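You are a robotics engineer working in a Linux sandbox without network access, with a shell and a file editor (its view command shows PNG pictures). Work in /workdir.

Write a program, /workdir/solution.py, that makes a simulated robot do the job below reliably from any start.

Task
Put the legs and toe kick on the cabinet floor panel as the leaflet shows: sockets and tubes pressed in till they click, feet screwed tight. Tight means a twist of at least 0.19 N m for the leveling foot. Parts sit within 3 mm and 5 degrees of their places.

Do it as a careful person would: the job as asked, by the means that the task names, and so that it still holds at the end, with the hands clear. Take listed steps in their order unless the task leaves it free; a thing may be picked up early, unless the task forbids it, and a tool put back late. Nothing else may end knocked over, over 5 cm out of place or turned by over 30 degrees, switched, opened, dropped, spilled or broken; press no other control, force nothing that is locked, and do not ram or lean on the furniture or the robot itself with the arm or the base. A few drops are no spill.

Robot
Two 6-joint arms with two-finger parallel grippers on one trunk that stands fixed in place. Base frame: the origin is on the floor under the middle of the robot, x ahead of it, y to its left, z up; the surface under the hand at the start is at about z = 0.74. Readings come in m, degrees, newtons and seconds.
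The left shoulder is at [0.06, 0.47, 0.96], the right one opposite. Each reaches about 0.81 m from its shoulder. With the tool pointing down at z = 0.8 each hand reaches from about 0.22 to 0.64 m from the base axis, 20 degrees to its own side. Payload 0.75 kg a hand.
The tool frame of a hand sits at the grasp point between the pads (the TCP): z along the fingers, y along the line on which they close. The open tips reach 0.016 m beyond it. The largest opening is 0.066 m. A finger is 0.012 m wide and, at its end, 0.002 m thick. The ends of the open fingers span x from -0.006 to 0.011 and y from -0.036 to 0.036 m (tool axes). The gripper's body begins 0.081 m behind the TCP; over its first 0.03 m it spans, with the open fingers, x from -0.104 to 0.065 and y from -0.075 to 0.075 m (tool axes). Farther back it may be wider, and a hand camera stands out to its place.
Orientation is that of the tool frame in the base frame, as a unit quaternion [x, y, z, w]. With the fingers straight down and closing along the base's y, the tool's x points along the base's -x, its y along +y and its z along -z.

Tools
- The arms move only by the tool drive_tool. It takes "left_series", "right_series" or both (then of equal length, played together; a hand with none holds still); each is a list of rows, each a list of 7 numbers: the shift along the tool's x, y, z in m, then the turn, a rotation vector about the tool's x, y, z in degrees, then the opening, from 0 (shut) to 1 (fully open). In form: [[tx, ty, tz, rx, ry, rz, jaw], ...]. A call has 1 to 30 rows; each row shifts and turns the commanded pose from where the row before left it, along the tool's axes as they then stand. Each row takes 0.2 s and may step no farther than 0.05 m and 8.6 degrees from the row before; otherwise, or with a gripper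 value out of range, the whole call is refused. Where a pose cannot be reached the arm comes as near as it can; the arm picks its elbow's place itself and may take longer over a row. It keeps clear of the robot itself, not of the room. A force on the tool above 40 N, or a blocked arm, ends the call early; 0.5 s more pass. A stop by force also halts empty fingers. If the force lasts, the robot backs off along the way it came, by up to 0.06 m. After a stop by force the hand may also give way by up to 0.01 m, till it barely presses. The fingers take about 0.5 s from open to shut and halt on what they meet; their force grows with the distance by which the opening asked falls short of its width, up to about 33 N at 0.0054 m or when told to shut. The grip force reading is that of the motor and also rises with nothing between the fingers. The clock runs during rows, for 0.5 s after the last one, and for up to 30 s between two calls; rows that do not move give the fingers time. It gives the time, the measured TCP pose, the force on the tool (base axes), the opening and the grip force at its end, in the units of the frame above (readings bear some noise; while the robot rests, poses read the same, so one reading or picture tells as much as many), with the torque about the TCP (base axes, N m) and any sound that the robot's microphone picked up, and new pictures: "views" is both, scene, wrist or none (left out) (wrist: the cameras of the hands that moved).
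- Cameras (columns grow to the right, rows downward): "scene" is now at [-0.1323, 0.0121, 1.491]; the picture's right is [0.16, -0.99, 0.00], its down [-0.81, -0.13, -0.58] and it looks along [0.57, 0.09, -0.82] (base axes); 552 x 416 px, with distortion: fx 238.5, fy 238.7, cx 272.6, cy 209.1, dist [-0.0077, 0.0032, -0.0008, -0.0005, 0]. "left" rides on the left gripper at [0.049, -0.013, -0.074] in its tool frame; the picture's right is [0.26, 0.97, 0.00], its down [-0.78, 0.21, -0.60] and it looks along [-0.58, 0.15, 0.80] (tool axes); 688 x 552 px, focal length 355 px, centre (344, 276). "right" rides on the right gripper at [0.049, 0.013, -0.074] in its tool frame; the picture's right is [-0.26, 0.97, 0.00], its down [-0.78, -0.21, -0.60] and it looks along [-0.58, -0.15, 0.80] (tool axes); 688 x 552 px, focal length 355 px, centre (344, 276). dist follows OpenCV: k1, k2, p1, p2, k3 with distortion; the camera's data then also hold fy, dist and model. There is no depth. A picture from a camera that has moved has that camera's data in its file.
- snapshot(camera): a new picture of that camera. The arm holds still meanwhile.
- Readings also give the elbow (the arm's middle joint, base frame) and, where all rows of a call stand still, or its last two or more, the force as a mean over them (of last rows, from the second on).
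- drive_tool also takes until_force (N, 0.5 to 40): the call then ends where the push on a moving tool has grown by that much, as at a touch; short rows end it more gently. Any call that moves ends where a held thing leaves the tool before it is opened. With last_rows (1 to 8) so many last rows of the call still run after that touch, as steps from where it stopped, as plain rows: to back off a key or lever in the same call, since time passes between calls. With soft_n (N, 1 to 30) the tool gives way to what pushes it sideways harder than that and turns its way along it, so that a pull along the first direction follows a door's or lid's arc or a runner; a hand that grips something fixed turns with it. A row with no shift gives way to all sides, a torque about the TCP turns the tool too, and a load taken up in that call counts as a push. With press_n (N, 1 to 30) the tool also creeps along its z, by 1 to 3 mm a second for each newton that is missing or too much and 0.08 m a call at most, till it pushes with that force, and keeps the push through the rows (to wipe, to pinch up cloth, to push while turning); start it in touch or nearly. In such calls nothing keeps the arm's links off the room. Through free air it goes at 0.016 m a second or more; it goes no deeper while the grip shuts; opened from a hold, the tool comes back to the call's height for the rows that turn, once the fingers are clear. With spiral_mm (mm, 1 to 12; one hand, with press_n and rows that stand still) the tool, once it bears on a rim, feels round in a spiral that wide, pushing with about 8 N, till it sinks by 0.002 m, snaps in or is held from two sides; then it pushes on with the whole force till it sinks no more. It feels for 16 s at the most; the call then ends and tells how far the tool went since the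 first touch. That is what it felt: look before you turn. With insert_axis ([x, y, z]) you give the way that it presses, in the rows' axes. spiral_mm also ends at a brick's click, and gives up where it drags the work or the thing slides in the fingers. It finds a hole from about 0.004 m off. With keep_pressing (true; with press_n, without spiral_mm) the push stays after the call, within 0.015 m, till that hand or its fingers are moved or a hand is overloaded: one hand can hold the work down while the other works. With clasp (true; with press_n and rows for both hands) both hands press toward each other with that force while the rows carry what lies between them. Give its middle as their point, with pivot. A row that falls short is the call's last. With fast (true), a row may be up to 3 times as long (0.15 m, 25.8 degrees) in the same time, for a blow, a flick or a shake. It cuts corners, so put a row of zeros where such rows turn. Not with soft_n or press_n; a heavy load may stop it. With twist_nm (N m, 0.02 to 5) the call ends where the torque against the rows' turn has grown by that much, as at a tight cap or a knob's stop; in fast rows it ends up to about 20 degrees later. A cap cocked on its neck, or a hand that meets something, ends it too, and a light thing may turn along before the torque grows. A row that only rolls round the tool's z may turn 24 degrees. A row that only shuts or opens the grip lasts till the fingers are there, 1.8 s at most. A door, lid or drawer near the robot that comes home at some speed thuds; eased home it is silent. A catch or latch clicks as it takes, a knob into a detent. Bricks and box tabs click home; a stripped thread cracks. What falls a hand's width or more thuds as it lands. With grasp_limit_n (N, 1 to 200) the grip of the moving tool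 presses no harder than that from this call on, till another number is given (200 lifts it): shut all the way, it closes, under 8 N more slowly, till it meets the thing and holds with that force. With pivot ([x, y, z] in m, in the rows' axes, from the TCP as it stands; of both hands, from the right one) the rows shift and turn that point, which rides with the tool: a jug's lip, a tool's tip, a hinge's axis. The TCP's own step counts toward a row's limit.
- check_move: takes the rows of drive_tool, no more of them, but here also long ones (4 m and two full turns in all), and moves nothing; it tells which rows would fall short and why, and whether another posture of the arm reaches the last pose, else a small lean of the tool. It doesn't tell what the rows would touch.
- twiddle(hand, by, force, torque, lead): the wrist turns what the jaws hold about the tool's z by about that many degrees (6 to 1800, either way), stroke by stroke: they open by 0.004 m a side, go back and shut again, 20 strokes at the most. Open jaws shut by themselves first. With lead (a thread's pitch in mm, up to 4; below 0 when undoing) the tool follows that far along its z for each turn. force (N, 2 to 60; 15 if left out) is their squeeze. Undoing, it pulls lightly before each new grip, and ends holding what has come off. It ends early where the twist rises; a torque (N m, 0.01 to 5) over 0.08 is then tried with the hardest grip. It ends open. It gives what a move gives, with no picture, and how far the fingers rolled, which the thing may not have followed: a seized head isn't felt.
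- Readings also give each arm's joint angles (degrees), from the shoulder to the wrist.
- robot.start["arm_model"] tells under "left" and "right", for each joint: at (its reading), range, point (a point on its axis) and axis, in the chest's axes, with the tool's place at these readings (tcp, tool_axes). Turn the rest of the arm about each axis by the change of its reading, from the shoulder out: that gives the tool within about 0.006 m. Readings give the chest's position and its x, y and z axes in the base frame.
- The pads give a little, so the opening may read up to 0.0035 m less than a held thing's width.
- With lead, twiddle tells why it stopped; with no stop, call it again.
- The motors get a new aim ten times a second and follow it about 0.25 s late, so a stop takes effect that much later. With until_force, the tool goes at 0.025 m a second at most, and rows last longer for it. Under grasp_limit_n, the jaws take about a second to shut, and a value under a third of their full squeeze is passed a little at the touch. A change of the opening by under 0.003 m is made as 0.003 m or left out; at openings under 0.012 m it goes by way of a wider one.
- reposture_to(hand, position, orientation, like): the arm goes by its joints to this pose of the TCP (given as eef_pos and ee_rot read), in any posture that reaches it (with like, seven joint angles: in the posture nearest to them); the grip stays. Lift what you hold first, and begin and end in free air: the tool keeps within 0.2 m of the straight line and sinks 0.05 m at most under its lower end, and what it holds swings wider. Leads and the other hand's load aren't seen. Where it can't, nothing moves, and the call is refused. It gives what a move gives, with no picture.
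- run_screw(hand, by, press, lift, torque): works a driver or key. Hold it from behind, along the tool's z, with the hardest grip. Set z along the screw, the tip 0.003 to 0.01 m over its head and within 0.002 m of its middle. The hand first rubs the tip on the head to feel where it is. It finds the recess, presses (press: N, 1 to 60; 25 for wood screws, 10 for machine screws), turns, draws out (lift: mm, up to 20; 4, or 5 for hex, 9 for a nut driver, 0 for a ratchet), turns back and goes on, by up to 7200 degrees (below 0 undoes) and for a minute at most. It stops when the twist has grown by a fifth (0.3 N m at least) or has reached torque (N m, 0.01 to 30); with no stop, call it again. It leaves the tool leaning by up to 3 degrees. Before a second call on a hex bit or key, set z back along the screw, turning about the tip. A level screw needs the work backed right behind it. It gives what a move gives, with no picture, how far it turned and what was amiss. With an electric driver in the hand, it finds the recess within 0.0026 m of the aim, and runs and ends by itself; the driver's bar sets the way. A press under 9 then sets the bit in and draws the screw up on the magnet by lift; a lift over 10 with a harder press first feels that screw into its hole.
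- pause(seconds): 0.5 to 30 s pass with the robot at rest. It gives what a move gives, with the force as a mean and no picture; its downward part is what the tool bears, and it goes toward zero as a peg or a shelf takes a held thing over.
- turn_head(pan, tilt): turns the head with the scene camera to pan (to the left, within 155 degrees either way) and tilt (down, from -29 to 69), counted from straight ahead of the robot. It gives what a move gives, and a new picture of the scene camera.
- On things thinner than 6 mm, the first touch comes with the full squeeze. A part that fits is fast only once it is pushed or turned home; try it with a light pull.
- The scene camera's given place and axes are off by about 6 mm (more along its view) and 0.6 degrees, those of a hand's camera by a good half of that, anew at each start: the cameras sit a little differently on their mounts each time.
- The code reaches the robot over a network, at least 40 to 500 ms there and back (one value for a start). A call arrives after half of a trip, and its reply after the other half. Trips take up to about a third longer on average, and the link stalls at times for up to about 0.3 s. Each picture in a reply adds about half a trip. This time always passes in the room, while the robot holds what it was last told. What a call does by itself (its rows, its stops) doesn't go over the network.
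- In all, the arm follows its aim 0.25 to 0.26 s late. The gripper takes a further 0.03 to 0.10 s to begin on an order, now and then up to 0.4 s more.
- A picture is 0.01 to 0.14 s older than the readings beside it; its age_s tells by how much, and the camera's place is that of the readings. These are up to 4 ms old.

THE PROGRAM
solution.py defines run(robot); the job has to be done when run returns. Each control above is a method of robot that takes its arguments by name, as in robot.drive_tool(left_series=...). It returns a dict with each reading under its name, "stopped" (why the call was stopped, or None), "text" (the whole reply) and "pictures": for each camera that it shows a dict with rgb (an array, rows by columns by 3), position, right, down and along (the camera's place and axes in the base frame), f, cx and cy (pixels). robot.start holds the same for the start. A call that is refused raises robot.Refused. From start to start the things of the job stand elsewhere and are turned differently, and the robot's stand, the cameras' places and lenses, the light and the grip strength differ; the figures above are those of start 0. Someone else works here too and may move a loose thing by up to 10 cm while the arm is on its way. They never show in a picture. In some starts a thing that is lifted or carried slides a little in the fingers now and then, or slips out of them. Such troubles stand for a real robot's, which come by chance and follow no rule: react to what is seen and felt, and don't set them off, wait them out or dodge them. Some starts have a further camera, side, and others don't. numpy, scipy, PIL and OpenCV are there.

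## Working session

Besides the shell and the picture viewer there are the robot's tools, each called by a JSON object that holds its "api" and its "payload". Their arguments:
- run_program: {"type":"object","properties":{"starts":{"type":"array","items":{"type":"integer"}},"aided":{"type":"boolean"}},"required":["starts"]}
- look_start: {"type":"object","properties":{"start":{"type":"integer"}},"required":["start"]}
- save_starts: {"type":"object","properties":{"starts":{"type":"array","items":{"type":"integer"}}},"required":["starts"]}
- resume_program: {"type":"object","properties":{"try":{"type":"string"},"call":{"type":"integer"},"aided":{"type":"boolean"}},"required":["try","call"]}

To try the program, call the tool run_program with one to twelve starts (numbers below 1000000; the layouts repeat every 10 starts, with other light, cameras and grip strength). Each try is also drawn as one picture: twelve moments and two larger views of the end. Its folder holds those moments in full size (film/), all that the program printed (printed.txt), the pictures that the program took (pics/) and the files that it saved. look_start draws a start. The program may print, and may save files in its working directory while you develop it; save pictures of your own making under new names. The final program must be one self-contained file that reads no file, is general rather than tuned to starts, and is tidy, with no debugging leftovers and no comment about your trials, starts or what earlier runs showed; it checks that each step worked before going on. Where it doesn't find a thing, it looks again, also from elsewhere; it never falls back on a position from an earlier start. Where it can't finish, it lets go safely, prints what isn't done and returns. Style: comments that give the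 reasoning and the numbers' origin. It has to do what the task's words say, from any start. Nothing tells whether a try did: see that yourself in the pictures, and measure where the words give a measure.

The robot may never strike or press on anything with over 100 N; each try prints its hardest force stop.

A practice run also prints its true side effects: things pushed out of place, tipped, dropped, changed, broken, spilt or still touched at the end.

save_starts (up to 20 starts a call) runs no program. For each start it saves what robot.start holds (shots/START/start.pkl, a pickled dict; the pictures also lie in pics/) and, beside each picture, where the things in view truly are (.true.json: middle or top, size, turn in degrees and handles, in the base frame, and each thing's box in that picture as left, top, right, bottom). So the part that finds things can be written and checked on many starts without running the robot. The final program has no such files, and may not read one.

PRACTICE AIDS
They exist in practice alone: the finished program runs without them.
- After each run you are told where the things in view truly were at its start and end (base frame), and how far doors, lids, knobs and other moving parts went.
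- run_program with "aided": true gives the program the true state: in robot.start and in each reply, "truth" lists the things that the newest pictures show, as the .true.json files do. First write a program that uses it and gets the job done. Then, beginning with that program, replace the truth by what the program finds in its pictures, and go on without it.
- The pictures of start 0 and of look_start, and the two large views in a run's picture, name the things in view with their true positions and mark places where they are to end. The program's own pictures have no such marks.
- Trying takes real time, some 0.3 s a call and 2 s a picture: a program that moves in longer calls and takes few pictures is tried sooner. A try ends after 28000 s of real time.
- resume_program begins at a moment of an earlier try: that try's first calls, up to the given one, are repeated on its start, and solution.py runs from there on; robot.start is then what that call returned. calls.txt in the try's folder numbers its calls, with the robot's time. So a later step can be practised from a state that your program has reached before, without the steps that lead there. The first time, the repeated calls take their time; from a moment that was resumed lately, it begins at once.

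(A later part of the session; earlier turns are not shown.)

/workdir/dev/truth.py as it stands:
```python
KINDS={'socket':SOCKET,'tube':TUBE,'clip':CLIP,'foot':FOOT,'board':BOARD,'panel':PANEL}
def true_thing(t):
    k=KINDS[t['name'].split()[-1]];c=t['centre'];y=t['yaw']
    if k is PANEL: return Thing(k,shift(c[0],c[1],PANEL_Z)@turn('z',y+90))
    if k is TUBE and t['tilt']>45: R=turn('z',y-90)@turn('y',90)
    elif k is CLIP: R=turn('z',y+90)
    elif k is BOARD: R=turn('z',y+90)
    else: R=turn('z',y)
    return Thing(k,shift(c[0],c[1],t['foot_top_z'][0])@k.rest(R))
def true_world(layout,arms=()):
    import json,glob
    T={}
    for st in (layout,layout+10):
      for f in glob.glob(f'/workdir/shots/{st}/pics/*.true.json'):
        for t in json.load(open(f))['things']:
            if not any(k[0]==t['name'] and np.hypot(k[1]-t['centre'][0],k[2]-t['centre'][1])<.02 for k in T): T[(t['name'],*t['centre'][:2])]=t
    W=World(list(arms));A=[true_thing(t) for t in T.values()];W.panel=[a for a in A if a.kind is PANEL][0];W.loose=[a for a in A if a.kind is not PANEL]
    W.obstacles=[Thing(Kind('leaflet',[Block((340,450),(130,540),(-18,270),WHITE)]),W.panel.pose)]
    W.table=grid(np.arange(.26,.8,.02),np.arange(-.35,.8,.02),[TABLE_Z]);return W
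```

```bash
cd /workdir; ls; wc -l src/*.py dev/*.py solution.py; cat tools/dev.sh; cat dev/faults.py; cat dev/wrap.py
```

```text
__pycache__
dev
pics
runs
shots
solution.py
src
start0
tools
v
   202 src/10_geometry.py
   139 src/20_shapes.py
    26 src/25_parts.py
   212 src/30_vision.py
   235 src/40_arm.py
   142 src/50_world.py
   212 src/60_find.py
   264 src/70_plan.py
   176 src/75_rig.py
   174 src/80_hand.py
   550 src/85_job.py
     6 src/90_run.py
    41 dev/base0.py
    37 dev/ex1.py
    32 dev/ex10.py
     6 dev/ex11.py
    23 dev/ex2.py
    11 dev/ex3.py
    19 dev/ex4.py
     7 dev/ex5.py
    34 dev/ex6.py
    14 dev/ex7.py
    10 dev/ex8.py
    24 dev/ex9.py
    52 dev/ex_common.py
    13 dev/faults.py
    32 dev/kin0.py
    19 dev/truth.py
    95 dev/wrap.py
  2465 solution.py
  5272 total
#!/bin/bash
# full program with the dev wrapper; optional: RUN CALL to resume (a fresh start runs in full), and seats to stop at
cd /workdir; cat src/[0-9]*.py dev/truth.py > solution.py
if [ -n "$2" ]; then cat >> solution.py <<EOF
_fresh=run
def run(robot):
    if robot.start['time']<1: return _fresh(robot)
    J=resumed(robot,'$1',$2);J.errors=(Trouble,robot.Refused);stop_at(${3:-15});J.work();J.leave()
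EOF
elif [ -n "$1" ]; then echo "SEATS=SEATS[:$1]" >> solution.py; fi
cat dev/wrap.py dev/faults.py >> solution.py; python3 -m py_compile solution.py
# ---- dev fault injection, by start number ----
import os as _os
_START=int(_os.getcwd().split('start')[-1]) if 'start' in _os.getcwd() else -1
PRY={33:11,34:12}
_ri=Job.run_in;_cnt=[0]
def _run_in(s,arm,poses):
    _ri(s,arm,poses)
    if PRY.get(_START)==s.done:
        _cnt[0]+=1
        if _cnt[0]==2:
            arm.grip(0,grasp_limit_n=30);T=arm.here;c=(s.world.panel.pose@SEATS[s.done].pose)[:3,3];d=unit(T[:3,1]*[1,1,0]);piv=shift(*(c[:2]+.028*d[:2]),PANEL_Z)
            P('INJECT pry',arm.follow(piv@from_step(np.outer(np.linspace(0,13,5),[0,0,0,*np.cross(UP,d)]))@inv(piv)@T,.005))
Job.run_in=_run_in


# ---- dev wrapper: logs every call ----
import pickle as _pk, traceback as _tb, time as _time, glob as _glob, io as _io
np.set_printoptions(precision=4,suppress=True,linewidth=200)
_OUT=open('out.txt','w');_N=[0];_T=[0.]
def P(*a): print(f'[{_N[0]} {_T[0]:.0f}s]',*a,file=_OUT,flush=True)
def mm(T): return (to_step(T)*[1000,1000,1000,1,1,1]).round(1)
def save(v,things,others=(),tag=''):
    im=(255*(np.clip(v.rgb[...,::-1],0,255)/255.)**.7).astype(np.uint8).copy();im[v.hidden]=im[v.hidden]*.85+[25,0,0]
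    if things:
        e=expected_edges(v,things,others,5);g=find_edges(v,e,1.2)
        for u,k in zip(v.project(e.points),g): cv2.circle(im,tuple((u*16).astype(int)),14,(0,255,0) if abs(k)<1.2 else (0,0,255),-1,cv2.LINE_AA,4)
    cv2.putText(im,f'{_N[0]} {tag}',(5,20),0,.7,(0,255,255),2);cv2.imwrite(f'd{_N[0]:04d}{tag}.jpg',im)
_JOB=[None]
def trace(*w):
    if len(w)>4 and isinstance(w[2],View):
        tag,name,v,th,f=w[:5];th=th if isinstance(th,list) else [th];F=w[5] if len(w)>5 else shift(*th[0].middle);J=_JOB[0]
        others=[t for t in J.world.known() if not any(t is x or (t.kind is x.kind and norm(t.middle-x.middle)<.012) for x in th)]+[a.held for a in J.arms if a.load and tag!='held']
        save(v,[t.moved(f.move) for t in th],others,tag);P(tag,name,'share %.2f n %d'%(f.share,f.found),mm(inv(F)@f.move@F),*w[6:])
    else: P(*w)
    if w[0]=='TROUBLE':
        _TR[0]+=1
        if _TR[0]>=MAX_TROUBLE: raise RuntimeError('too many troubles')
_TR=[0];MAX_TROUBLE=6
def stop_at(n):
    global SEATS
    SEATS=SEATS[:n]
class _Pk(_pk.Pickler):
    def persistent_id(s,o):
        if isinstance(o,Kind) and globals().get(o.name.upper()) is o: return o.name.upper()
        if isinstance(o,Link): return 'link'
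        if isinstance(o,(Job,World,Thing,Kind,Block,Ring,Arm)): return None
def _enc(o):
    if isinstance(o,Kind) and globals().get(o.name.upper()) is o: return ('@g',o.name.upper())
    if isinstance(o,Link): return ('@link',)
    if type(o).__name__ in('Job','World','Thing','Kind','Block','Ring','Arm'): return ('@o',type(o).__name__,{k:_enc(v) for k,v in vars(o).items() if not(isinstance(o,World) and k=='arms') and not(isinstance(o,Job) and k=='errors')})
    if isinstance(o,list): return [_enc(x) for x in o]
    if isinstance(o,dict): return ('@d',[[_enc(k),_enc(v)] for k,v in o.items()])
    return o
def _dec(o,link):
    if isinstance(o,list): return [_dec(x,link) for x in o]
    if isinstance(o,tuple) and len(o) and isinstance(o[0],str):
        if o[0]=='@g': return globals()[o[1]]
        if o[0]=='@link': return link
        if o[0]=='@d': return {_dec(k,link):_dec(v,link) for k,v in o[1]}
        if o[0]=='@o': x=object.__new__(globals()[o[1]]);vars(x).update({k:_dec(v,link) for k,v in o[2].items()});o[1]=='Kind' and x.__post_init__();return x
    return o
def checkpoint(J): _pk.dump(_enc(J),open(f'state{_N[0]:04d}.pk','wb'));P('checkpoint')
def resumed(robot,run,call):
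    d=sorted(_glob.glob(f'/workdir/runs/{run}*'))[0];link=Link(robot);J=_dec(_pk.load(open(f'{d}/state{call:04d}.pk','rb')),link);_JOB[0]=J;_N[0]=call;J.world.arms=J.arms
    link.readings.update(robot.start)
    for n,k,r in _calls(d,call): link.readings.update({a:b for a,b in r.items() if a!='pictures'})
    return J
def _calls(d,call):
    f=open(d+'/log.pk','rb')
    while True:
        try: n,k,r=_pk.load(f)
        except EOFError: return
        if r.get('N',0)>call: return
        yield n,k,r
class _Logged:
    def __init__(s,robot):
        s._r=robot;s.start=robot.start;s.Refused=robot.Refused;s._f=open('log.pk','wb');s._put('start',{},robot.start)
    def _put(s,name,k,r):
        r=dict(r);r['N']=_N[0];_T[0]=r.get('time',_T[0]);r['pictures']={c:dict(p,rgb=cv2.imencode('.png',p['rgb'],[cv2.IMWRITE_PNG_COMPRESSION,1])[1]) for c,p in r.get('pictures',{}).items()}
        _pk.dump((name,k,r),s._f);s._f.flush()
    def __getattr__(s,name):
        def f(**k):
            _N[0]+=1
            try: r=getattr(s._r,name)(**k)
            except s.Refused as e:
                _N[0]-=1;P('REFUSED',name,e);raise
            s._put(name,k,r)
            if name=='snapshot' and _JOB[0] and _JOB[0].done<len(SEATS) and 'truth' in r:
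                if SEATS[_JOB[0].done].kind is FOOT: _leg(r)
                if SEATS[_JOB[0].done].kind is BOARD: _brd(r)
            return r
        return f
def _brd(r):
    T=r['truth'];T=T['things'] if isinstance(T,dict) else T
    P('   true',*[(t['name'].split()[-1],t['centre'],int(t['yaw']),t['tilt']) for t in T if t['name'].split()[-1] in('board','clip','panel')])
def _leg(r):
    J=_JOB[0];c=(J.world.panel.pose@SEATS[J.done].pose)[:2,3];T=r['truth'];T=T['things'] if isinstance(T,dict) else T
    T=sorted([t for t in T if norm(np.array(t['centre'][:2])-c)<.035 and ('socket' in t['name'] or 'foot' in t['name'])],key=lambda t:t['name'])
    C=[t['yaw'] for t in (r['truth']['things'] if isinstance(r['truth'],dict) else r['truth']) if 'clip' in t['name'] and norm(np.array(t['centre'][:2])-c)<.035]
    if len(T)==2: P('   true','sock t%d'%T[0]['tilt'],T[0]['foot_top_z'],'foot',T[1]['centre'],'y%d'%T[1]['yaw'],C or '')
_run=run;_init=Rig.__init__
def _new(s,robot): _init(s,robot);_JOB[0]=s
Rig.__init__=_new
def run(robot):
    t=_time.time()
    try: _run(_Logged(robot))
    except Exception: P(_tb.format_exc());print('CRASH',_tb.format_exc()[-90:])
    P('real %.0f cpu %.0f'%(_time.time()-t,_time.process_time()))
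```

```bash
cd /workdir; cat src/10_geometry.py src/20_shapes.py src/25_parts.py
```

```text
from dataclasses import dataclass, replace
from functools import lru_cache, reduce

import cv2
import numpy as np
from scipy import ndimage
from scipy.optimize import least_squares
from scipy.spatial import cKDTree
from scipy.spatial.transform import Rotation

MM = 0.001
UP = np.array([0.0, 0.0, 1.0])
TABLE_Z = 0.74


def trace(*words):
    """Stands in for the development log."""


# ---------------------------------------------------------------------------
# Poses: 4 x 4 matrices, or stacks of them. Lengths in m, angles in degrees.
# ---------------------------------------------------------------------------

def shift(x=0.0, y=0.0, z=0.0):
    x, y, z = np.broadcast_arrays(x, y, z)
    T = np.tile(np.eye(4), x.shape + (1, 1))
    T[..., 0, 3], T[..., 1, 3], T[..., 2, 3] = x, y, z
    return T


def turn(axis, degrees):
    a = np.radians(degrees)
    i, j = {"x": (1, 2), "y": (2, 0), "z": (0, 1)}[axis]
    T = np.tile(np.eye(4), np.shape(a) + (1, 1))
    T[..., i, i] = T[..., j, j] = np.cos(a)
    T[..., j, i], T[..., i, j] = np.sin(a), -np.sin(a)
    return T


def from_step(step):
    """The pose of a step: a shift and a rotation vector, as in a row."""
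    step = np.asarray(step, float)
    T = shift(step[..., 0], step[..., 1], step[..., 2])
    T[..., :3, :3] = Rotation.from_rotvec(step[..., 3:], degrees=True).as_matrix()
    return T


def to_step(T):
    return np.concatenate([T[..., :3, 3], Rotation.from_matrix(T[..., :3, :3]).as_rotvec(degrees=True)], -1)


def inv(T):
    return np.linalg.inv(T)


def apply(T, points):
    return points @ np.swapaxes(T[..., :3, :3], -1, -2) + T[..., None, :3, 3]


def norm(v):
    return np.sqrt(np.einsum("...i,...i", v, v))


def unit(v):
    return v / np.maximum(norm(v), 1e-12)[..., None]


def angle(a, b):
    return np.degrees(np.arccos(np.clip(np.sum(unit(a) * unit(b), -1), -1, 1)))


def heading(v):
    return np.degrees(np.arctan2(v[..., 1], v[..., 0]))


def wrap(degrees, period=360):
    return (degrees + period / 2) % period - period / 2


def at(T):
    """A frame with the origin of T and the base's axes."""
    return shift(T[..., 0, 3], T[..., 1, 3], T[..., 2, 3])


def grid(*axes):
    return np.stack(np.meshgrid(*axes, indexing="ij"), -1).reshape(-1, len(axes))


def span(half, step):
    n = int(round(half / step))
    return np.arange(-n, n + 1) * step


# ---------------------------------------------------------------------------
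# The arms
# ---------------------------------------------------------------------------

# Link lengths, as robot.start["arm_model"] gives them.
UPPER_ARM = (0.06, 0.0, 0.30)
FOREARM = 0.30
HAND = 0.1997
DOWN = turn("y", 180)


class Kinematics:
    """One arm's joints, and where its tool and camera truly are.

    The readings are off by the joints' zero errors, the links' sag, the base's
    seat and the camera's mount. `errors` holds these 21 numbers; they are
    fitted to pictures of the panel at each start."""

    # Their usual sizes: zeros (degrees), sag of joints 2 to 5 (degrees at full
    # lever), base shift (m) and tilt, camera shift (m) and turn.
    SPREAD = np.array([1.0, 0.5, 0.5, 3, 3, 3, 0.2, 0.2, 0.2, 0.2, 0.01, 0.01, 0.001, 0.3, 0.3,
                       0.003, 0.003, 0.004, 0.25, 0.25, 0.25])

    def __init__(self, side, start):
        self.side = side
        model = start["arm_model"][side]
        self.shoulder = np.add(start["chest position"], model["point"][1])
        # The left arm counts its three roll joints the other way round.
        sign = 1 if side == "right" else -1
        self.signs = np.array([sign, 1, 1, sign, 1, sign])
        self.limits = np.delete(np.array(model["range"]), 2, 0)
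        self.errors = np.zeros(21)
        self.mount = inv(self.read_pose(start)) @ camera_pose(start["pictures"][side])

    def read_joints(self, reply):
        return np.delete(reply[self.side + "_joint angles"], 2) * self.signs

    def read_pose(self, reply):
        T = shift(*reply[self.side + "_eef_pos"])
        T[:3, :3] = Rotation.from_quat(reply[self.side + "_ee_rot"]).as_matrix()
        return T

    def links(self, q):
        """The frames of elbow, wrist and tool of a faultless arm."""
        upper = shift(*self.shoulder) @ turn("z", q[..., 0]) @ turn("y", q[..., 1])
        elbow = upper @ shift(*UPPER_ARM) @ turn("y", q[..., 2])
        wrist = elbow @ shift(z=FOREARM) @ turn("z", q[..., 3])
        return elbow, wrist, wrist @ turn("y", q[..., 4]) @ turn("z", q[..., 5]) @ shift(z=HAND)

    def levers(self, q):
        """How strongly the links' weight turns each joint, in lengths of a link."""
        _, wrist, tool = self.links(q)
        weight = np.cross(tool[..., :3, 2], -UP)
        fore = np.sin(np.radians(q[..., 1] + q[..., 2]))
        return np.stack([0 * fore, np.sin(np.radians(q[..., 1])) + fore, fore, np.sum(weight * wrist[..., :3, 2], -1),
                         np.sum(weight * wrist[..., :3, 1], -1), 0 * fore], -1)

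    def jacobian(self, q):
        """Shift (m) and turn (radians) of the tool for a radian of each joint."""
        moved, here = self.links(q + 0.01 * np.eye(6))[2], self.links(q)[2]
        shifts, turns = (moved - here)[:, :3, 3], np.radians(to_step(moved @ inv(here))[:, 3:])
        return np.hstack([shifts, turns]).T / np.radians(0.01)

    def _joint_errors(self, q):
        return self.errors[:6] + self.levers(q) * [0, *self.errors[6:10], 0]

    def _seat(self):
        return shift(*self.shoulder) @ from_step([*self.errors[10:15], 0]) @ shift(*-self.shoulder)

    def tool(self, q):
        """The true pose of the tool at these readings of the joints."""
        return self._seat() @ self.links(q + self._joint_errors(q))[2]

    def tool_at(self, reply):
        """The joints are read to 0.1 degrees; the TCP's reading is finer."""
        q = self.read_joints(reply)
        return shift(*(self.read_pose(reply) - self.links(q)[2])[:3, 3]) @ self.tool(q)

    def camera(self):
        return from_step(self.errors[15:]) @ self.mount

    def solve(self, T):
        """Joint angles of a faultless arm, elbow up; NaN out of reach."""
        w = T[..., :3, 3] - HAND * T[..., :3, 2] - self.shoulder
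        upper, crook = np.hypot(UPPER_ARM[0], UPPER_ARM[2]), np.arctan2(UPPER_ARM[0], UPPER_ARM[2])
        c = (norm(w) ** 2 - upper ** 2 - FOREARM ** 2) / (2 * upper * FOREARM)
        bend = np.arccos(np.where(np.abs(c) < 1, c, np.nan))
        lean = np.arctan2(norm(w[..., :2]), w[..., 2]) - np.arctan2(FOREARM * np.sin(bend), upper + FOREARM * c)
        q1, q2, q3 = heading(w), np.degrees(lean - crook), np.degrees(bend + crook)
        M = turn("y", -q2 - q3) @ turn("z", -q1) @ T
        return np.stack([q1, q2, q3, heading(M[..., :2, 2]), angle(M[..., :3, 2], UP),
                         180 - heading(M[..., 2, :2]) % 360], -1)

    def joints(self, T):
        """The readings of the joints at which the tool truly has the pose T."""
        q = self.solve(inv(self._seat()) @ T)
        return q - self._joint_errors(q - self.errors[:6])

    def slack(self, q):
        """Degrees left to the nearest limit, stretched elbow or straight wrist."""
        low, high = self.limits.T.copy()
        low[2:5], high[3] = (22, -125, 12), 125
        return np.nan_to_num(np.minimum(q - low, high - q).min(-1), nan=-90)


def camera_pose(picture):
    T = shift(*picture["position"])
    T[:3, :3] = Rotation.from_matrix(np.stack([picture[k] for k in ("right", "down", "along")], 1)).as_matrix()
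    return T


# ---------------------------------------------------------------------------
# Shapes: every thing is a few blocks and rings along its own z
# ---------------------------------------------------------------------------

# Colours of faces that look up, in middling light.
WOOD, WHITE, BLUE = (200, 165, 118), (222, 218, 215), (72, 110, 180)
BLACK, HOLE, SLATE = (62, 60, 61), (80, 70, 60), (95, 90, 96)
ORANGE, GREY, RUBBER = (235, 120, 45), (170, 168, 172), (70, 68, 68)


class Block:
    def __init__(self, x, y, z, colour, sides=None):
        """Extents in mm. `sides` are the colours of the x and y faces."""
        self.low, self.high = np.array([x, y, z], float).T * MM
        self.colours = np.array([*(sides or (colour, colour)), colour], float)

    def hit(self, eye, rays):
        """Where rays enter: distance (inf for a miss), normal and colour."""
        rays = np.where(np.abs(rays) < 1e-9, 1e-9, rays)
        a, b = (self.low - eye) / rays, (self.high - eye) / rays
        near, far = np.minimum(a, b), np.maximum(a, b).min(1)
        face, t = near.argmax(1), near.max(1)
        return np.where((t < far) & (t > 0), t, np.inf), -np.eye(3)[face] * np.sign(rays), self.colours[face]

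    def edges(self, eye, step):
        """Points on the edges, and the edges' directions there."""
        for axis in range(3):
            n = int((self.high - self.low)[axis] / step)
            values = [[low, high] for low, high in zip(self.low, self.high)]
            values[axis] = np.linspace(self.low[axis], self.high[axis], n + 2)[1:-1]
            points = grid(*values)
            yield points, np.tile(np.eye(3)[axis], (len(points), 1))

    def distance(self, points):
        return outside(np.maximum(self.low - points, points - self.high))


class Ring:
    def __init__(self, diameter, z, colour, bore=0.0, centre=(0, 0)):
        """Sizes in mm; with no bore it is a cylinder."""
        self.radius, self.bore = diameter * MM / 2, bore * MM / 2
        self.centre = np.array([*centre, 0.0]) * MM
        self.low = self.centre + [-self.radius, -self.radius, z[0] * MM]
        self.high = self.centre + [self.radius, self.radius, z[1] * MM]
        self.colour = np.array(colour, float)

    def hit(self, eye, rays):
        eye = eye - self.centre
        a, b = np.sum(rays[:, :2] ** 2, 1) + 1e-12, rays[:, :2] @ eye[:2]

        def crossings(radius):
            d = b * b - a * (eye[:2] @ eye[:2] - radius ** 2)
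            half = np.where(d > 0, np.sqrt(np.abs(d)), -np.inf)
            return (-b - half) / a, (-b + half) / a

        rise = np.where(np.abs(rays[:, 2]) < 1e-9, 1e-9, rays[:, 2])
        ends = np.sort([(self.low[2] - eye[2]) / rise, (self.high[2] - eye[2]) / rise], 0)
        enter, leave = crossings(self.radius)
        t, wall = np.maximum(enter, ends[0]), (enter > ends[0]) * 1.0
        if self.bore:
            into, out = crossings(self.bore)
            hollow = (into < t) & (t < out)
            t, wall = np.where(hollow, out, t), np.where(hollow, -1.0, wall)
        met = (t < np.minimum(leave, ends[1])) & (t > 0)
        normal = unit((eye + np.where(met, t, 0)[:, None] * rays) * [1, 1, 0]) * wall[:, None]
        normal[:, 2] = (wall == 0) * -np.sign(rise)
        return np.where(met, t, np.inf), normal, np.tile(self.colour, (len(t), 1))

    def edges(self, eye, step):
        for radius in filter(None, (self.radius, self.bore)):
            a = np.linspace(0, 2 * np.pi, max(8, int(2 * np.pi * radius / step)), endpoint=False)
            out = np.stack([np.cos(a), np.sin(a), 0 * a], 1)
            for z in (self.low[2], self.high[2]):
                yield self.centre + radius * out + z * UP, np.cross(UP, out)
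        eye = eye - self.centre
        if norm(eye[:2]) > self.radius:
            z = np.linspace(self.low[2], self.high[2], int((self.high - self.low)[2] / step) + 2)[1:-1]
            for side in (-1, 1):
                a = np.arctan2(eye[1], eye[0]) + side * np.arccos(self.radius / norm(eye[:2]))
                foot = self.centre + self.radius * np.array([np.cos(a), np.sin(a), 0])
                yield foot + z[:, None] * UP, np.tile(UP, (len(z), 1))

    def distance(self, points):
        r, z = norm(points[..., :2] - self.centre[:2]), points[..., 2]
        return outside(np.stack([r - self.radius, np.maximum(self.low[2] - z, z - self.high[2])], -1))


def outside(excess):
    """Signed distance to a shape, from the excess over its bounds along each axis."""
    return norm(np.maximum(excess, 0)) + np.minimum(reduce(np.maximum, excess.T), 0)


@dataclass(eq=False)
class Kind:
    name: str
    solids: list
    symmetry: int = 360     # degrees about z after which it looks the same; 0 if round
    width: float = 0.0      # between the pads (m)
    holds: tuple = ()       # where the pads meet it: height and the fingertips' lead (mm), and a cost
    rests: tuple = (0,)     # its lean about y (degrees) in each pose in which it can lie

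    def __post_init__(self):
        low, high = np.min([s.low for s in self.solids], 0), np.max([s.high for s in self.solids], 0)
        self.middle, self.radius = (low + high) / 2, norm(high - low) / 2
        self.corners = grid(*zip(low, high))
        self.bulk = [s for s in self.solids if s.high[2] - s.low[2] > MM]      # without the prints
        self.outline = np.concatenate([points for s in self.bulk for points, _ in s.edges(np.array([1.0, 0, 0]), 0.012)])

    def rest(self, rotation):
        """Turned so, with its middle over the origin and its lowest point at z = 0."""
        x, y, _ = apply(rotation, self.middle[None])[0]
        return shift(-x, -y, -apply(rotation, self.outline)[:, 2].min()) @ rotation

    def lies(self):
        """Its poses at rest, 15 degrees apart where they look different."""
        return [turn("z", yaw) @ self.rest(turn("y", lean)) for lean in self.rests
                for yaw in range(0, 360 if lean % 180 else self.symmetry or 1, 15)]


@dataclass(eq=False)
class Thing:
    kind: Kind
    pose: np.ndarray
    evidence: float = 0.0   # that a tube's ends are the right way round

    @property
    def middle(self):
        return apply(self.pose, self.kind.middle[None])[0]

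    def moved(self, T):
        return replace(self, pose=T @ self.pose)

    def settled(self, move, eye):
        """After a move that was seen from `eye`, but still at rest: at the same height and lean."""
        ray = self.moved(move).middle - eye
        middle = eye + ray * (self.middle[2] - eye[2]) / ray[2]
        return self.moved(shift(*middle) @ turn("z", heading(move[:3, 0])) @ shift(*-self.middle))


# The kit, measured in pictures (mm). Each part's frame has z along the leg.
LEGS = [(-66, -135), (-66, 135), (82, -135), (82, 135)]     # the front pair first
PEGS = grid([-19, 19], [-19, 19])
EDGING = (150, 125, 90)
PANEL = Kind("panel", [Block((-130, 130), (-190, 190), (-18, 0), WHITE, sides=(EDGING, EDGING)),
                       Block((-85, -61), (-50, 50), (0, 0.02), BLUE)]
             + [Ring(9.5, (0, 0.02), HOLE, centre=peg + leg) for leg in LEGS for peg in PEGS])
SOCKET = Kind("socket", [Block((-27.7, 27.7), (-27.7, 27.7), (10, 15), BLACK), Ring(41.6, (15, 38.8), BLACK, bore=32.7)]
              + [Ring(9, (0, 10), BLACK, centre=peg) for peg in PEGS],
              symmetry=90, width=0.042, holds=[(28, 10, 0)])
TUBE = Kind("tube", [Ring(31.6, (0, 61), BLACK), Ring(31.6, (61, 85), BLACK, bore=25)],
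            symmetry=0, width=0.032, holds=[(62, 12, 0), (42, 12, 0.5), (23, 12, 1), (42, 4, 4), (42, 1, 9)], rests=(0, 90))
CLIP = Kind("clip", [Ring(44, (0, 14.2), ORANGE, bore=33.4), Block((-34, -20), (-7.2, 7.2), (0, 5), ORANGE),
                     Block((-37.5, -34), (-7, 7), (0, 32.3), ORANGE)],
            width=0.044, holds=[(9, 6, 0)])
FOOT = Kind("foot", [Ring(51, (20, 34), GREY), Ring(23.5, (0, 20), (120, 120, 122)),
                     Ring(43.3, (34, 34.02), RUBBER, bore=37.5)],
            symmetry=0, width=0.052, holds=[(27, 11, 0)])
BOARD = Kind("board", [Block((-8, 8), (-190, 190), (0, 98), WOOD, sides=(SLATE, WOOD))] + [
    block for y in (-135, 135) for block in (Block((14.8, 17.2), (y - 12.9, y + 12.9), (39, 62), ORANGE),
                                             Block((8, 14.8), (y - 12.9, y - 9.6), (39, 62), ORANGE),
                                             Block((8, 14.8), (y + 9.6, y + 12.9), (39, 62), ORANGE))],
    width=0.016, holds=[(72, 12, 0), (82, 10, 1)])
PANEL_Z = TABLE_Z + 0.018
```

```bash
cd /workdir; sed -n 1,290p src/85_job.py
```

```text
# ---------------------------------------------------------------------------
# The job
# ---------------------------------------------------------------------------

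# Heights of a part's origin over the panel (m): where it meets its seat's rim, and where it is home.
ENTRY = {SOCKET: 0.0, TUBE: 0.028, CLIP: 0.091, FOOT: 0.091, BOARD: 0.024}
HOME = {SOCKET: -0.011, TUBE: 0.005, CLIP: 0.028, FOOT: 0.071, BOARD: 0.0}
# A part is looked at from this far over its seat; a tube from higher, lest its end vanish against the black socket.
HOVER = {SOCKET: 0.025, TUBE: 0.045, CLIP: 0.025, FOOT: 0.025, BOARD: 0.09}
STEP_LEAD = 0.003 * 7.5 / 360      # the thread's pitch is 3 mm, and a stroke's poses are 7.5 degrees apart
# The wrist's reading includes up to 0.15 N m of its own friction; this leaves half as much again as the 0.19 asked for.
TIGHT = 0.44
BOARD_X = -0.1125       # its slots then have the tongues in their middle

# The leaflet's order. The rear legs come first in each step, so that no arm has to reach over the front ones.
SEATS = [Thing(kind, shift(*np.multiply(leg, MM), HOME[kind])) for kind in (SOCKET, TUBE, CLIP, FOOT)
         for leg in (LEGS[:2] if kind is CLIP else LEGS[2:] + LEGS[:2])] + [Thing(BOARD, shift(x=BOARD_X))]


def describe(seat):
    x, y = seat.pose[:2, 3]
    return f"the {seat.kind.name}" + (f" at the {'front' if x < 0 else 'rear'} {'left' if y > 0 else 'right'}" if y else "")


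def leanings(shifts):
    """The steps of a foot whose leg tips over its socket's edge, so that the foot moves aside by these shifts.

    The foot's middle is 88 mm over the panel, and the edge 28 mm from the axis."""
    tips = np.degrees(shifts[..., ::-1] * [-1, 1] / 0.088)
    return np.concatenate([shifts, 0.22 * norm(shifts)[..., None], tips, 0 * tips[..., :1]], -1)


class Job(Handler):
    def __init__(self, robot):
        super().__init__(robot)
        self.errors = (Trouble, robot.Refused)
        self.done = 0           # how many of SEATS are finished
        self.cleared = []       # things that have been moved out of the way once
        self.threaded = False   # whether the foot in work is on its thread

    @property
    def caught(self):
        """Whether the part in work is on its thread, or has clicked and not popped out since."""
        return self.threaded or self.link.heard.rfind("snap") > self.link.heard.rfind("pop")

    # -- Seeing the seats

    def sight_assembly(self, view, near, but=None):
        """The panel's pose as the view has it round the pose `near`. It lies loose and may have slid."""
        world = self.world
        things = [world.panel] + [part.moved(world.panel.pose) for part in world.fitted if part is not but]
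        others = world.loose + [arm.held for arm in self.arms if arm.load] + ([but.moved(world.panel.pose)] if but else [])
        seen = fit([view], things, others, at(near), [0.003, 0.003, 0.001, 0.15, 0.15, 0.5], (6, 3, 2, 1.2))
        if seen.share < 0.7:
            wider = search([view], things, others, at(near), [0.02, 0.02, 0.001, 0.15, 0.15, 3],
                           steps(0.024, 0.002, span(4, 2)), blur=4)
            seen = max(seen, wider, key=lambda result: result.merit)
        trace("seat", "", view, things, seen, at(near))
        if seen.sought < 25:
            return world.panel.pose     # the view shows next to nothing of it
        if seen.share < 0.45:
            raise Trouble("the panel is not where it was")
        pose = seen.move @ world.panel.pose
        world.panel.pose = level(pose, PANEL_Z)
        return pose

    def sight_part(self, view, part):
        """Where the view shows a part of the assembly, or None. Notes in `part` how it sits on the panel."""
        world, kind = self.world, part.kind
        panel = self.sight_assembly(view, world.panel.pose @ part.pose, but=part)
        thing = part.moved(panel)
        others = [other.moved(panel @ inv(world.panel.pose)) for other in world.known() if other.kind is PANEL
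                  or norm(other.middle - part.moved(world.panel.pose).middle) > 1e-6]
        frame = thing.pose @ shift(z=kind.middle[2])
        sigma = [0.001, 0.001, 0.004, 0.7, 0.7, 6 if kind is CLIP else 0.7]
        seen = fit_part(view, thing, others, frame, sigma, (8, 4, 2, 1.2))
        if seen.share < 0.7:
            heights = np.arange(HOME[kind], ENTRY[kind] + 0.001, 0.001) - part.pose[2, 3]
            moves = grid(span(0.002, 0.001), span(0.002, 0.001), heights, [0], [0], [0])
            if kind is FOOT:
                moves = np.vstack([moves, leanings(grid(span(0.033, 0.0015), span(0.033, 0.0015)))])
            wider = search([view], [thing], others, frame, [0.003, 0.003, 0.01, 2, 2, 10], moves, blur=4)
            seen = max(seen, wider, key=lambda result: result.merit)
        trace("part", kind.name, view, thing, seen, frame)
        if seen.share < 0.4:
            return None
        part.pose = inv(panel) @ seen.move @ thing.pose
        return seen.move @ thing.pose

    def examine(self, seat, arm=None):
        """How far the part in work is off its seat, as a step. It is looked at from up to three sides."""
        world, part = self.world, self.world.fitted[-1]
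        for azimuth in ([None] if arm else []) + [0, 120, 240]:
            view = arm.look() if azimuth is None else self.look_at(part.moved(world.panel.pose).middle,
                                                                   azimuths=span(60, 20) + azimuth)
            if view and self.sight_part(view, part) is not None:
                off = to_step(inv(seat.pose) @ part.pose)
                off[3:] = angle(part.pose[:3, 2], UP), 0, wrap(heading(part.pose[:3, 0]), part.kind.symmetry or 1e-9)
                trace("off", (off * [1000, 1000, 1000, 1, 1, 1]).round(1))
                return off
        if not self.caught:
            world.fitted.pop()
        raise Trouble(f"{describe(seat)} is not in its place")

    # -- Getting a part into its seat

    def lower(self, arm, rim):
        """Set the held part on the pose `rim`, correcting sideways while there is air under it."""
        T = rim @ inv(arm.load.pose)
        for height in (0.011, 0.006, 0.004, 0.003):
            check(arm.slide(shift(z=height) @ T, exact=True))
            miss = (arm.held.pose - rim)[:3, 3]
            if height < 0.01 and (norm(miss[:2]) < 0.0008 or miss[2] < 0.001):
                break
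        trace("over", mm(inv(at(rim)) @ at(arm.held.pose)))
        check(arm.slide(shift(z=-0.002) @ T, exact=True))

    def wiggle_in(self, arm, rim):
        """Press lightly and stir, so that the chamfers lead the part in. Tells whether it sank.

        The panel slides at about 6 N, so the stirring stays at half of that."""
        def depth():
            trace("wiggle", mm(inv(rim) @ arm.held.pose), arm.force)
            return rim[2, 3] - arm.held.pose[2, 3]

        circle = np.radians(np.arange(12) * 60)
        for sideways in (0, 1.8, 3):
            stir = sideways * np.stack([np.cos(circle), np.sin(circle), 0 * circle], 1)
            check(arm.push(np.vstack([0 * UP, *stir[:12 * bool(sideways)], 0 * UP]) - 5 * UP))
            if 0.0015 < depth() < 0.004:
                check(arm.push(-11 * UP))       # it has found the hole, but is a tight fit
            if depth() > 0.004:
                return True
        return False

    def enter(self, arm, place):
        """Get the held part started in its seat, posed at `place` on the panel. Returns the seat as seen."""
        rise = ENTRY[arm.load.kind] - HOME[arm.load.kind]
        for offset in [(0, 0), (0, 0), (2, 0), (-2, 0), (0, 2), (0, -2)]:
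            goal = self.world.panel.pose @ place
            goal = self.sight_assembly(self.bring(arm, goal, HOVER[arm.load.kind] + rise), goal) @ place
            rim = shift(*np.multiply(offset, MM), rise) @ goal
            self.lower(arm, rim)
            if self.wiggle_in(arm, rim):
                return goal
            arm.push(0 * UP, rest=0)
            check(arm.slide(shift(z=0.02) @ arm.here, 0.02, rest=0))
        raise Trouble(f"the {arm.load.kind.name} does not go in")

    def press(self, arm, most):
        """Push down harder and harder, till it clicks."""
        clicks = self.link.heard.count("snap")
        for force in np.arange(12, most + 1, 6):
            stopped = arm.push(-force * UP)
            trace("push", force, arm.here[:3, 3], arm.force, "snap" * (self.link.heard.count("snap") - clicks), stopped and stopped[:60])
            if self.link.heard.count("snap") > clicks or stopped:
                break
        arm.push(0 * UP)

    def slide_on(self, arm, place):
        """Lower a clip along its tube, and aim its tongue just before it lands."""
        goal = self.world.panel.pose @ place
        for height in (0.008, -0.002):
            x, y = arm.held.pose[:2, 3]
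            check(arm.slide(shift(x - goal[0, 3], y - goal[1, 3], height) @ goal @ inv(arm.load.pose), exact=True))
            trace("slid", mm(inv(goal) @ arm.held.pose), arm.force)
            if height > 0:
                goal = self.sight_assembly(self.inspect(arm), goal) @ place
        arm.push(-4 * UP)
        arm.push(0 * UP)

    def install(self, carry, seat):
        world, arm, kind = self.world, carry.arm, seat.kind
        place = inv(world.panel.pose) @ carry.place
        if kind is BOARD:
            self.hang(arm, seat)
        else:
            goal = self.enter(arm, place)
        if kind is TUBE:
            # It has dropped in askew, as the arm gives unevenly; it would jam if pressed like that.
            arm.push(0 * UP, rest=0)
            check(arm.slide(shift(z=min(arm.held.pose[2, 3] - goal[2, 3], 0.007)) @ goal @ inv(arm.load.pose)))
            trace("straight", mm(inv(goal) @ arm.held.pose), arm.force)
        if kind in (SOCKET, TUBE):
            self.press(arm, 30)     # from about 33 N on it slides in the fingers
        elif kind is CLIP:
            self.slide_on(arm, place)
        else:
            arm.push(0 * UP)
        height = (inv(world.panel.pose) @ arm.held.pose)[2, 3]
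        try:
            self.let_go(arm, kind.width)
        finally:
            world.fitted.append(seat.moved(shift(z=max(height - HOME[kind], 0) * (not self.caught))))

    # -- Finishing a part that is in its seat

    def easiest(self, frame, holds, opening, things, costs=0):
        """The arm that most easily takes one of these poses in the frame, coming along its fingers; and that pose."""
        way = frame @ holds @ shift(z=-np.linspace(0, BACK_OFF, 4))[:, None]
        room = hand_room(way, opening, things).min(0)
        costs = costs + np.where(room > 0, np.maximum(0.005 - room, 0) / 0.002, np.inf)
        costs = costs + [effort(arm, way[0]) + effort(arm, way[-1]) + np.nan_to_num(norm(arm.joints(way[0]) - arm.q)) / 200
                         for arm in self.arms]
        if np.isinf(costs).all():
            raise Trouble("no hand can get there")
        side, index = np.unravel_index(costs.argmin(), costs.shape)
        return self.arms[side], holds[index]

    def poke(self, part):
        """Press on a part's top, or into its mouth, with the shut fingers: there nothing can slide."""
        world, top = self.world, part.kind.corners[:, 2].max()
        frame = at(world.panel.pose @ part.pose)
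        arm, hold = self.easiest(shift(z=0.012) @ frame, grasp(AZIMUTHS[:, None], span(35, 5), top, 0).reshape(-1, 4, 4),
                                 0.0, world.things())
        self.travel(arm, arm.joints(shift(z=0.04) @ frame @ hold))
        pose = self.sight_part(arm.look(), part)
        if pose is None:
            raise Trouble(f"the {part.kind.name} can't be seen from above")
        T = at(pose @ shift(z=top)) @ shift(z=-top) @ hold
        arm.grip(0, grasp_limit_n=FULL_GRIP)
        check(arm.descend(shift(z=0.003) @ T, 0.0015)
              or arm.slide(shift(z=-0.002 if part.kind is FOOT else -0.026) @ T, 0.005, exact=True))
        self.press(arm, 24 if part.kind is FOOT else 36)        # the robot stops at 40 N
        check(arm.slide(shift(z=0.04) @ T))
        arm.grip(OPEN)
        return arm

    def straddle(self, foot):
        """Bring open fingers round a foot. Returns the arm, and the poses of a stroke about the leg's axis."""
        world = self.world
        strokes = {arm: screw_stroke(world, arm, world.panel.pose @ foot.pose) for arm in self.arms}
        arm = max(strokes, key=lambda arm: len(strokes[arm]))
        stroke = inv(at(world.panel.pose @ foot.pose)) @ strokes[arm]
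        trace("screw", arm.side, len(stroke))
        if len(stroke) < 6:
            raise Trouble("no hand can turn the foot")
        arm.opening = OPEN
        self.travel(arm, arm.joints(at(world.panel.pose @ foot.pose) @ stroke[0] @ shift(z=-0.045)))
        pose = self.sight_part(arm.look(), foot)
        if pose is None:
            raise Trouble("the foot can't be made out")
        stroke = at(pose @ shift(z=0.027)) @ shift(z=-0.027) @ stroke
        check(arm.slide(stroke[0] @ shift(z=-0.018), exact=True) or arm.descend(stroke[0]))
        return arm, stroke

    @staticmethod
    def twist(arm, poses):
        """Turn the hand through poses that begin where it is: by its last joint alone if it is upright."""
        if angle(poses[0, :3, 2], -UP) < 5:
            return arm.roll(arm.joints(poses)[-1, 5] - arm.joints(poses)[0, 5])
        return arm.follow(poses, 0.02, exact=True)

    def run_in(self, arm, poses):
        """One quick stroke. Sockets are only a push fit, and a few newtons sideways
        on the foot rock them loose; so the squeeze is light."""
        arm.grip(0, rest=1, grasp_limit_n=5)
        stopped = arm.push(-3 * UP, rest=0) or self.twist(arm, poses)
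        # So light a hold may count as lost; that only ends the stroke.
        check(stopped and "left the tool" not in stopped and stopped)

    def tighten(self, arm, poses):
        """One stroke in small steps, till the wrist feels enough twist. Tells whether it did."""
        # The pads slip at about 0.034 N m for each newton of squeeze, which caps the twist at 0.6 N m.
        arm.grip(0, rest=1, grasp_limit_n=18)
        check(arm.push(-6 * UP, rest=0))
        for step in zip(poses[:-1], poses[1:]):
            check(self.twist(arm, np.array(step)))
            torque = self.link.readings[arm.side + "_wrist_torque"] @ -arm.here[:3, 2]
            trace("tighten", round(torque, 2), self.link.readings[arm.side + "_grasp_force"], arm.force, arm.q[5].round(1))
            if torque > TIGHT:
                return True
        return False

    def screw(self, foot, seat):
        """Turn a foot till it is tight, or till its leg begins to lean. Tells whether it is tight.

        Pads that slip on round a stuck foot roll off it sideways and lever the leg out. So quick strokes
        end 1 mm short of home, by the pictures and by the turns counted, or as soon as the two disagree."""
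        arm, stroke = self.straddle(foot)
        self.threaded, tight = True, False
        seen = counted = foot.pose[2, 3] - HOME[FOOT]
        for _ in range(40):
            count = int((counted - 0.001) / STEP_LEAD)
            quick = count > 5 and seen < counted + 0.0015
            poses = stroke[:count + 1 if quick else 9]
            if quick:
                self.run_in(arm, poses)
```

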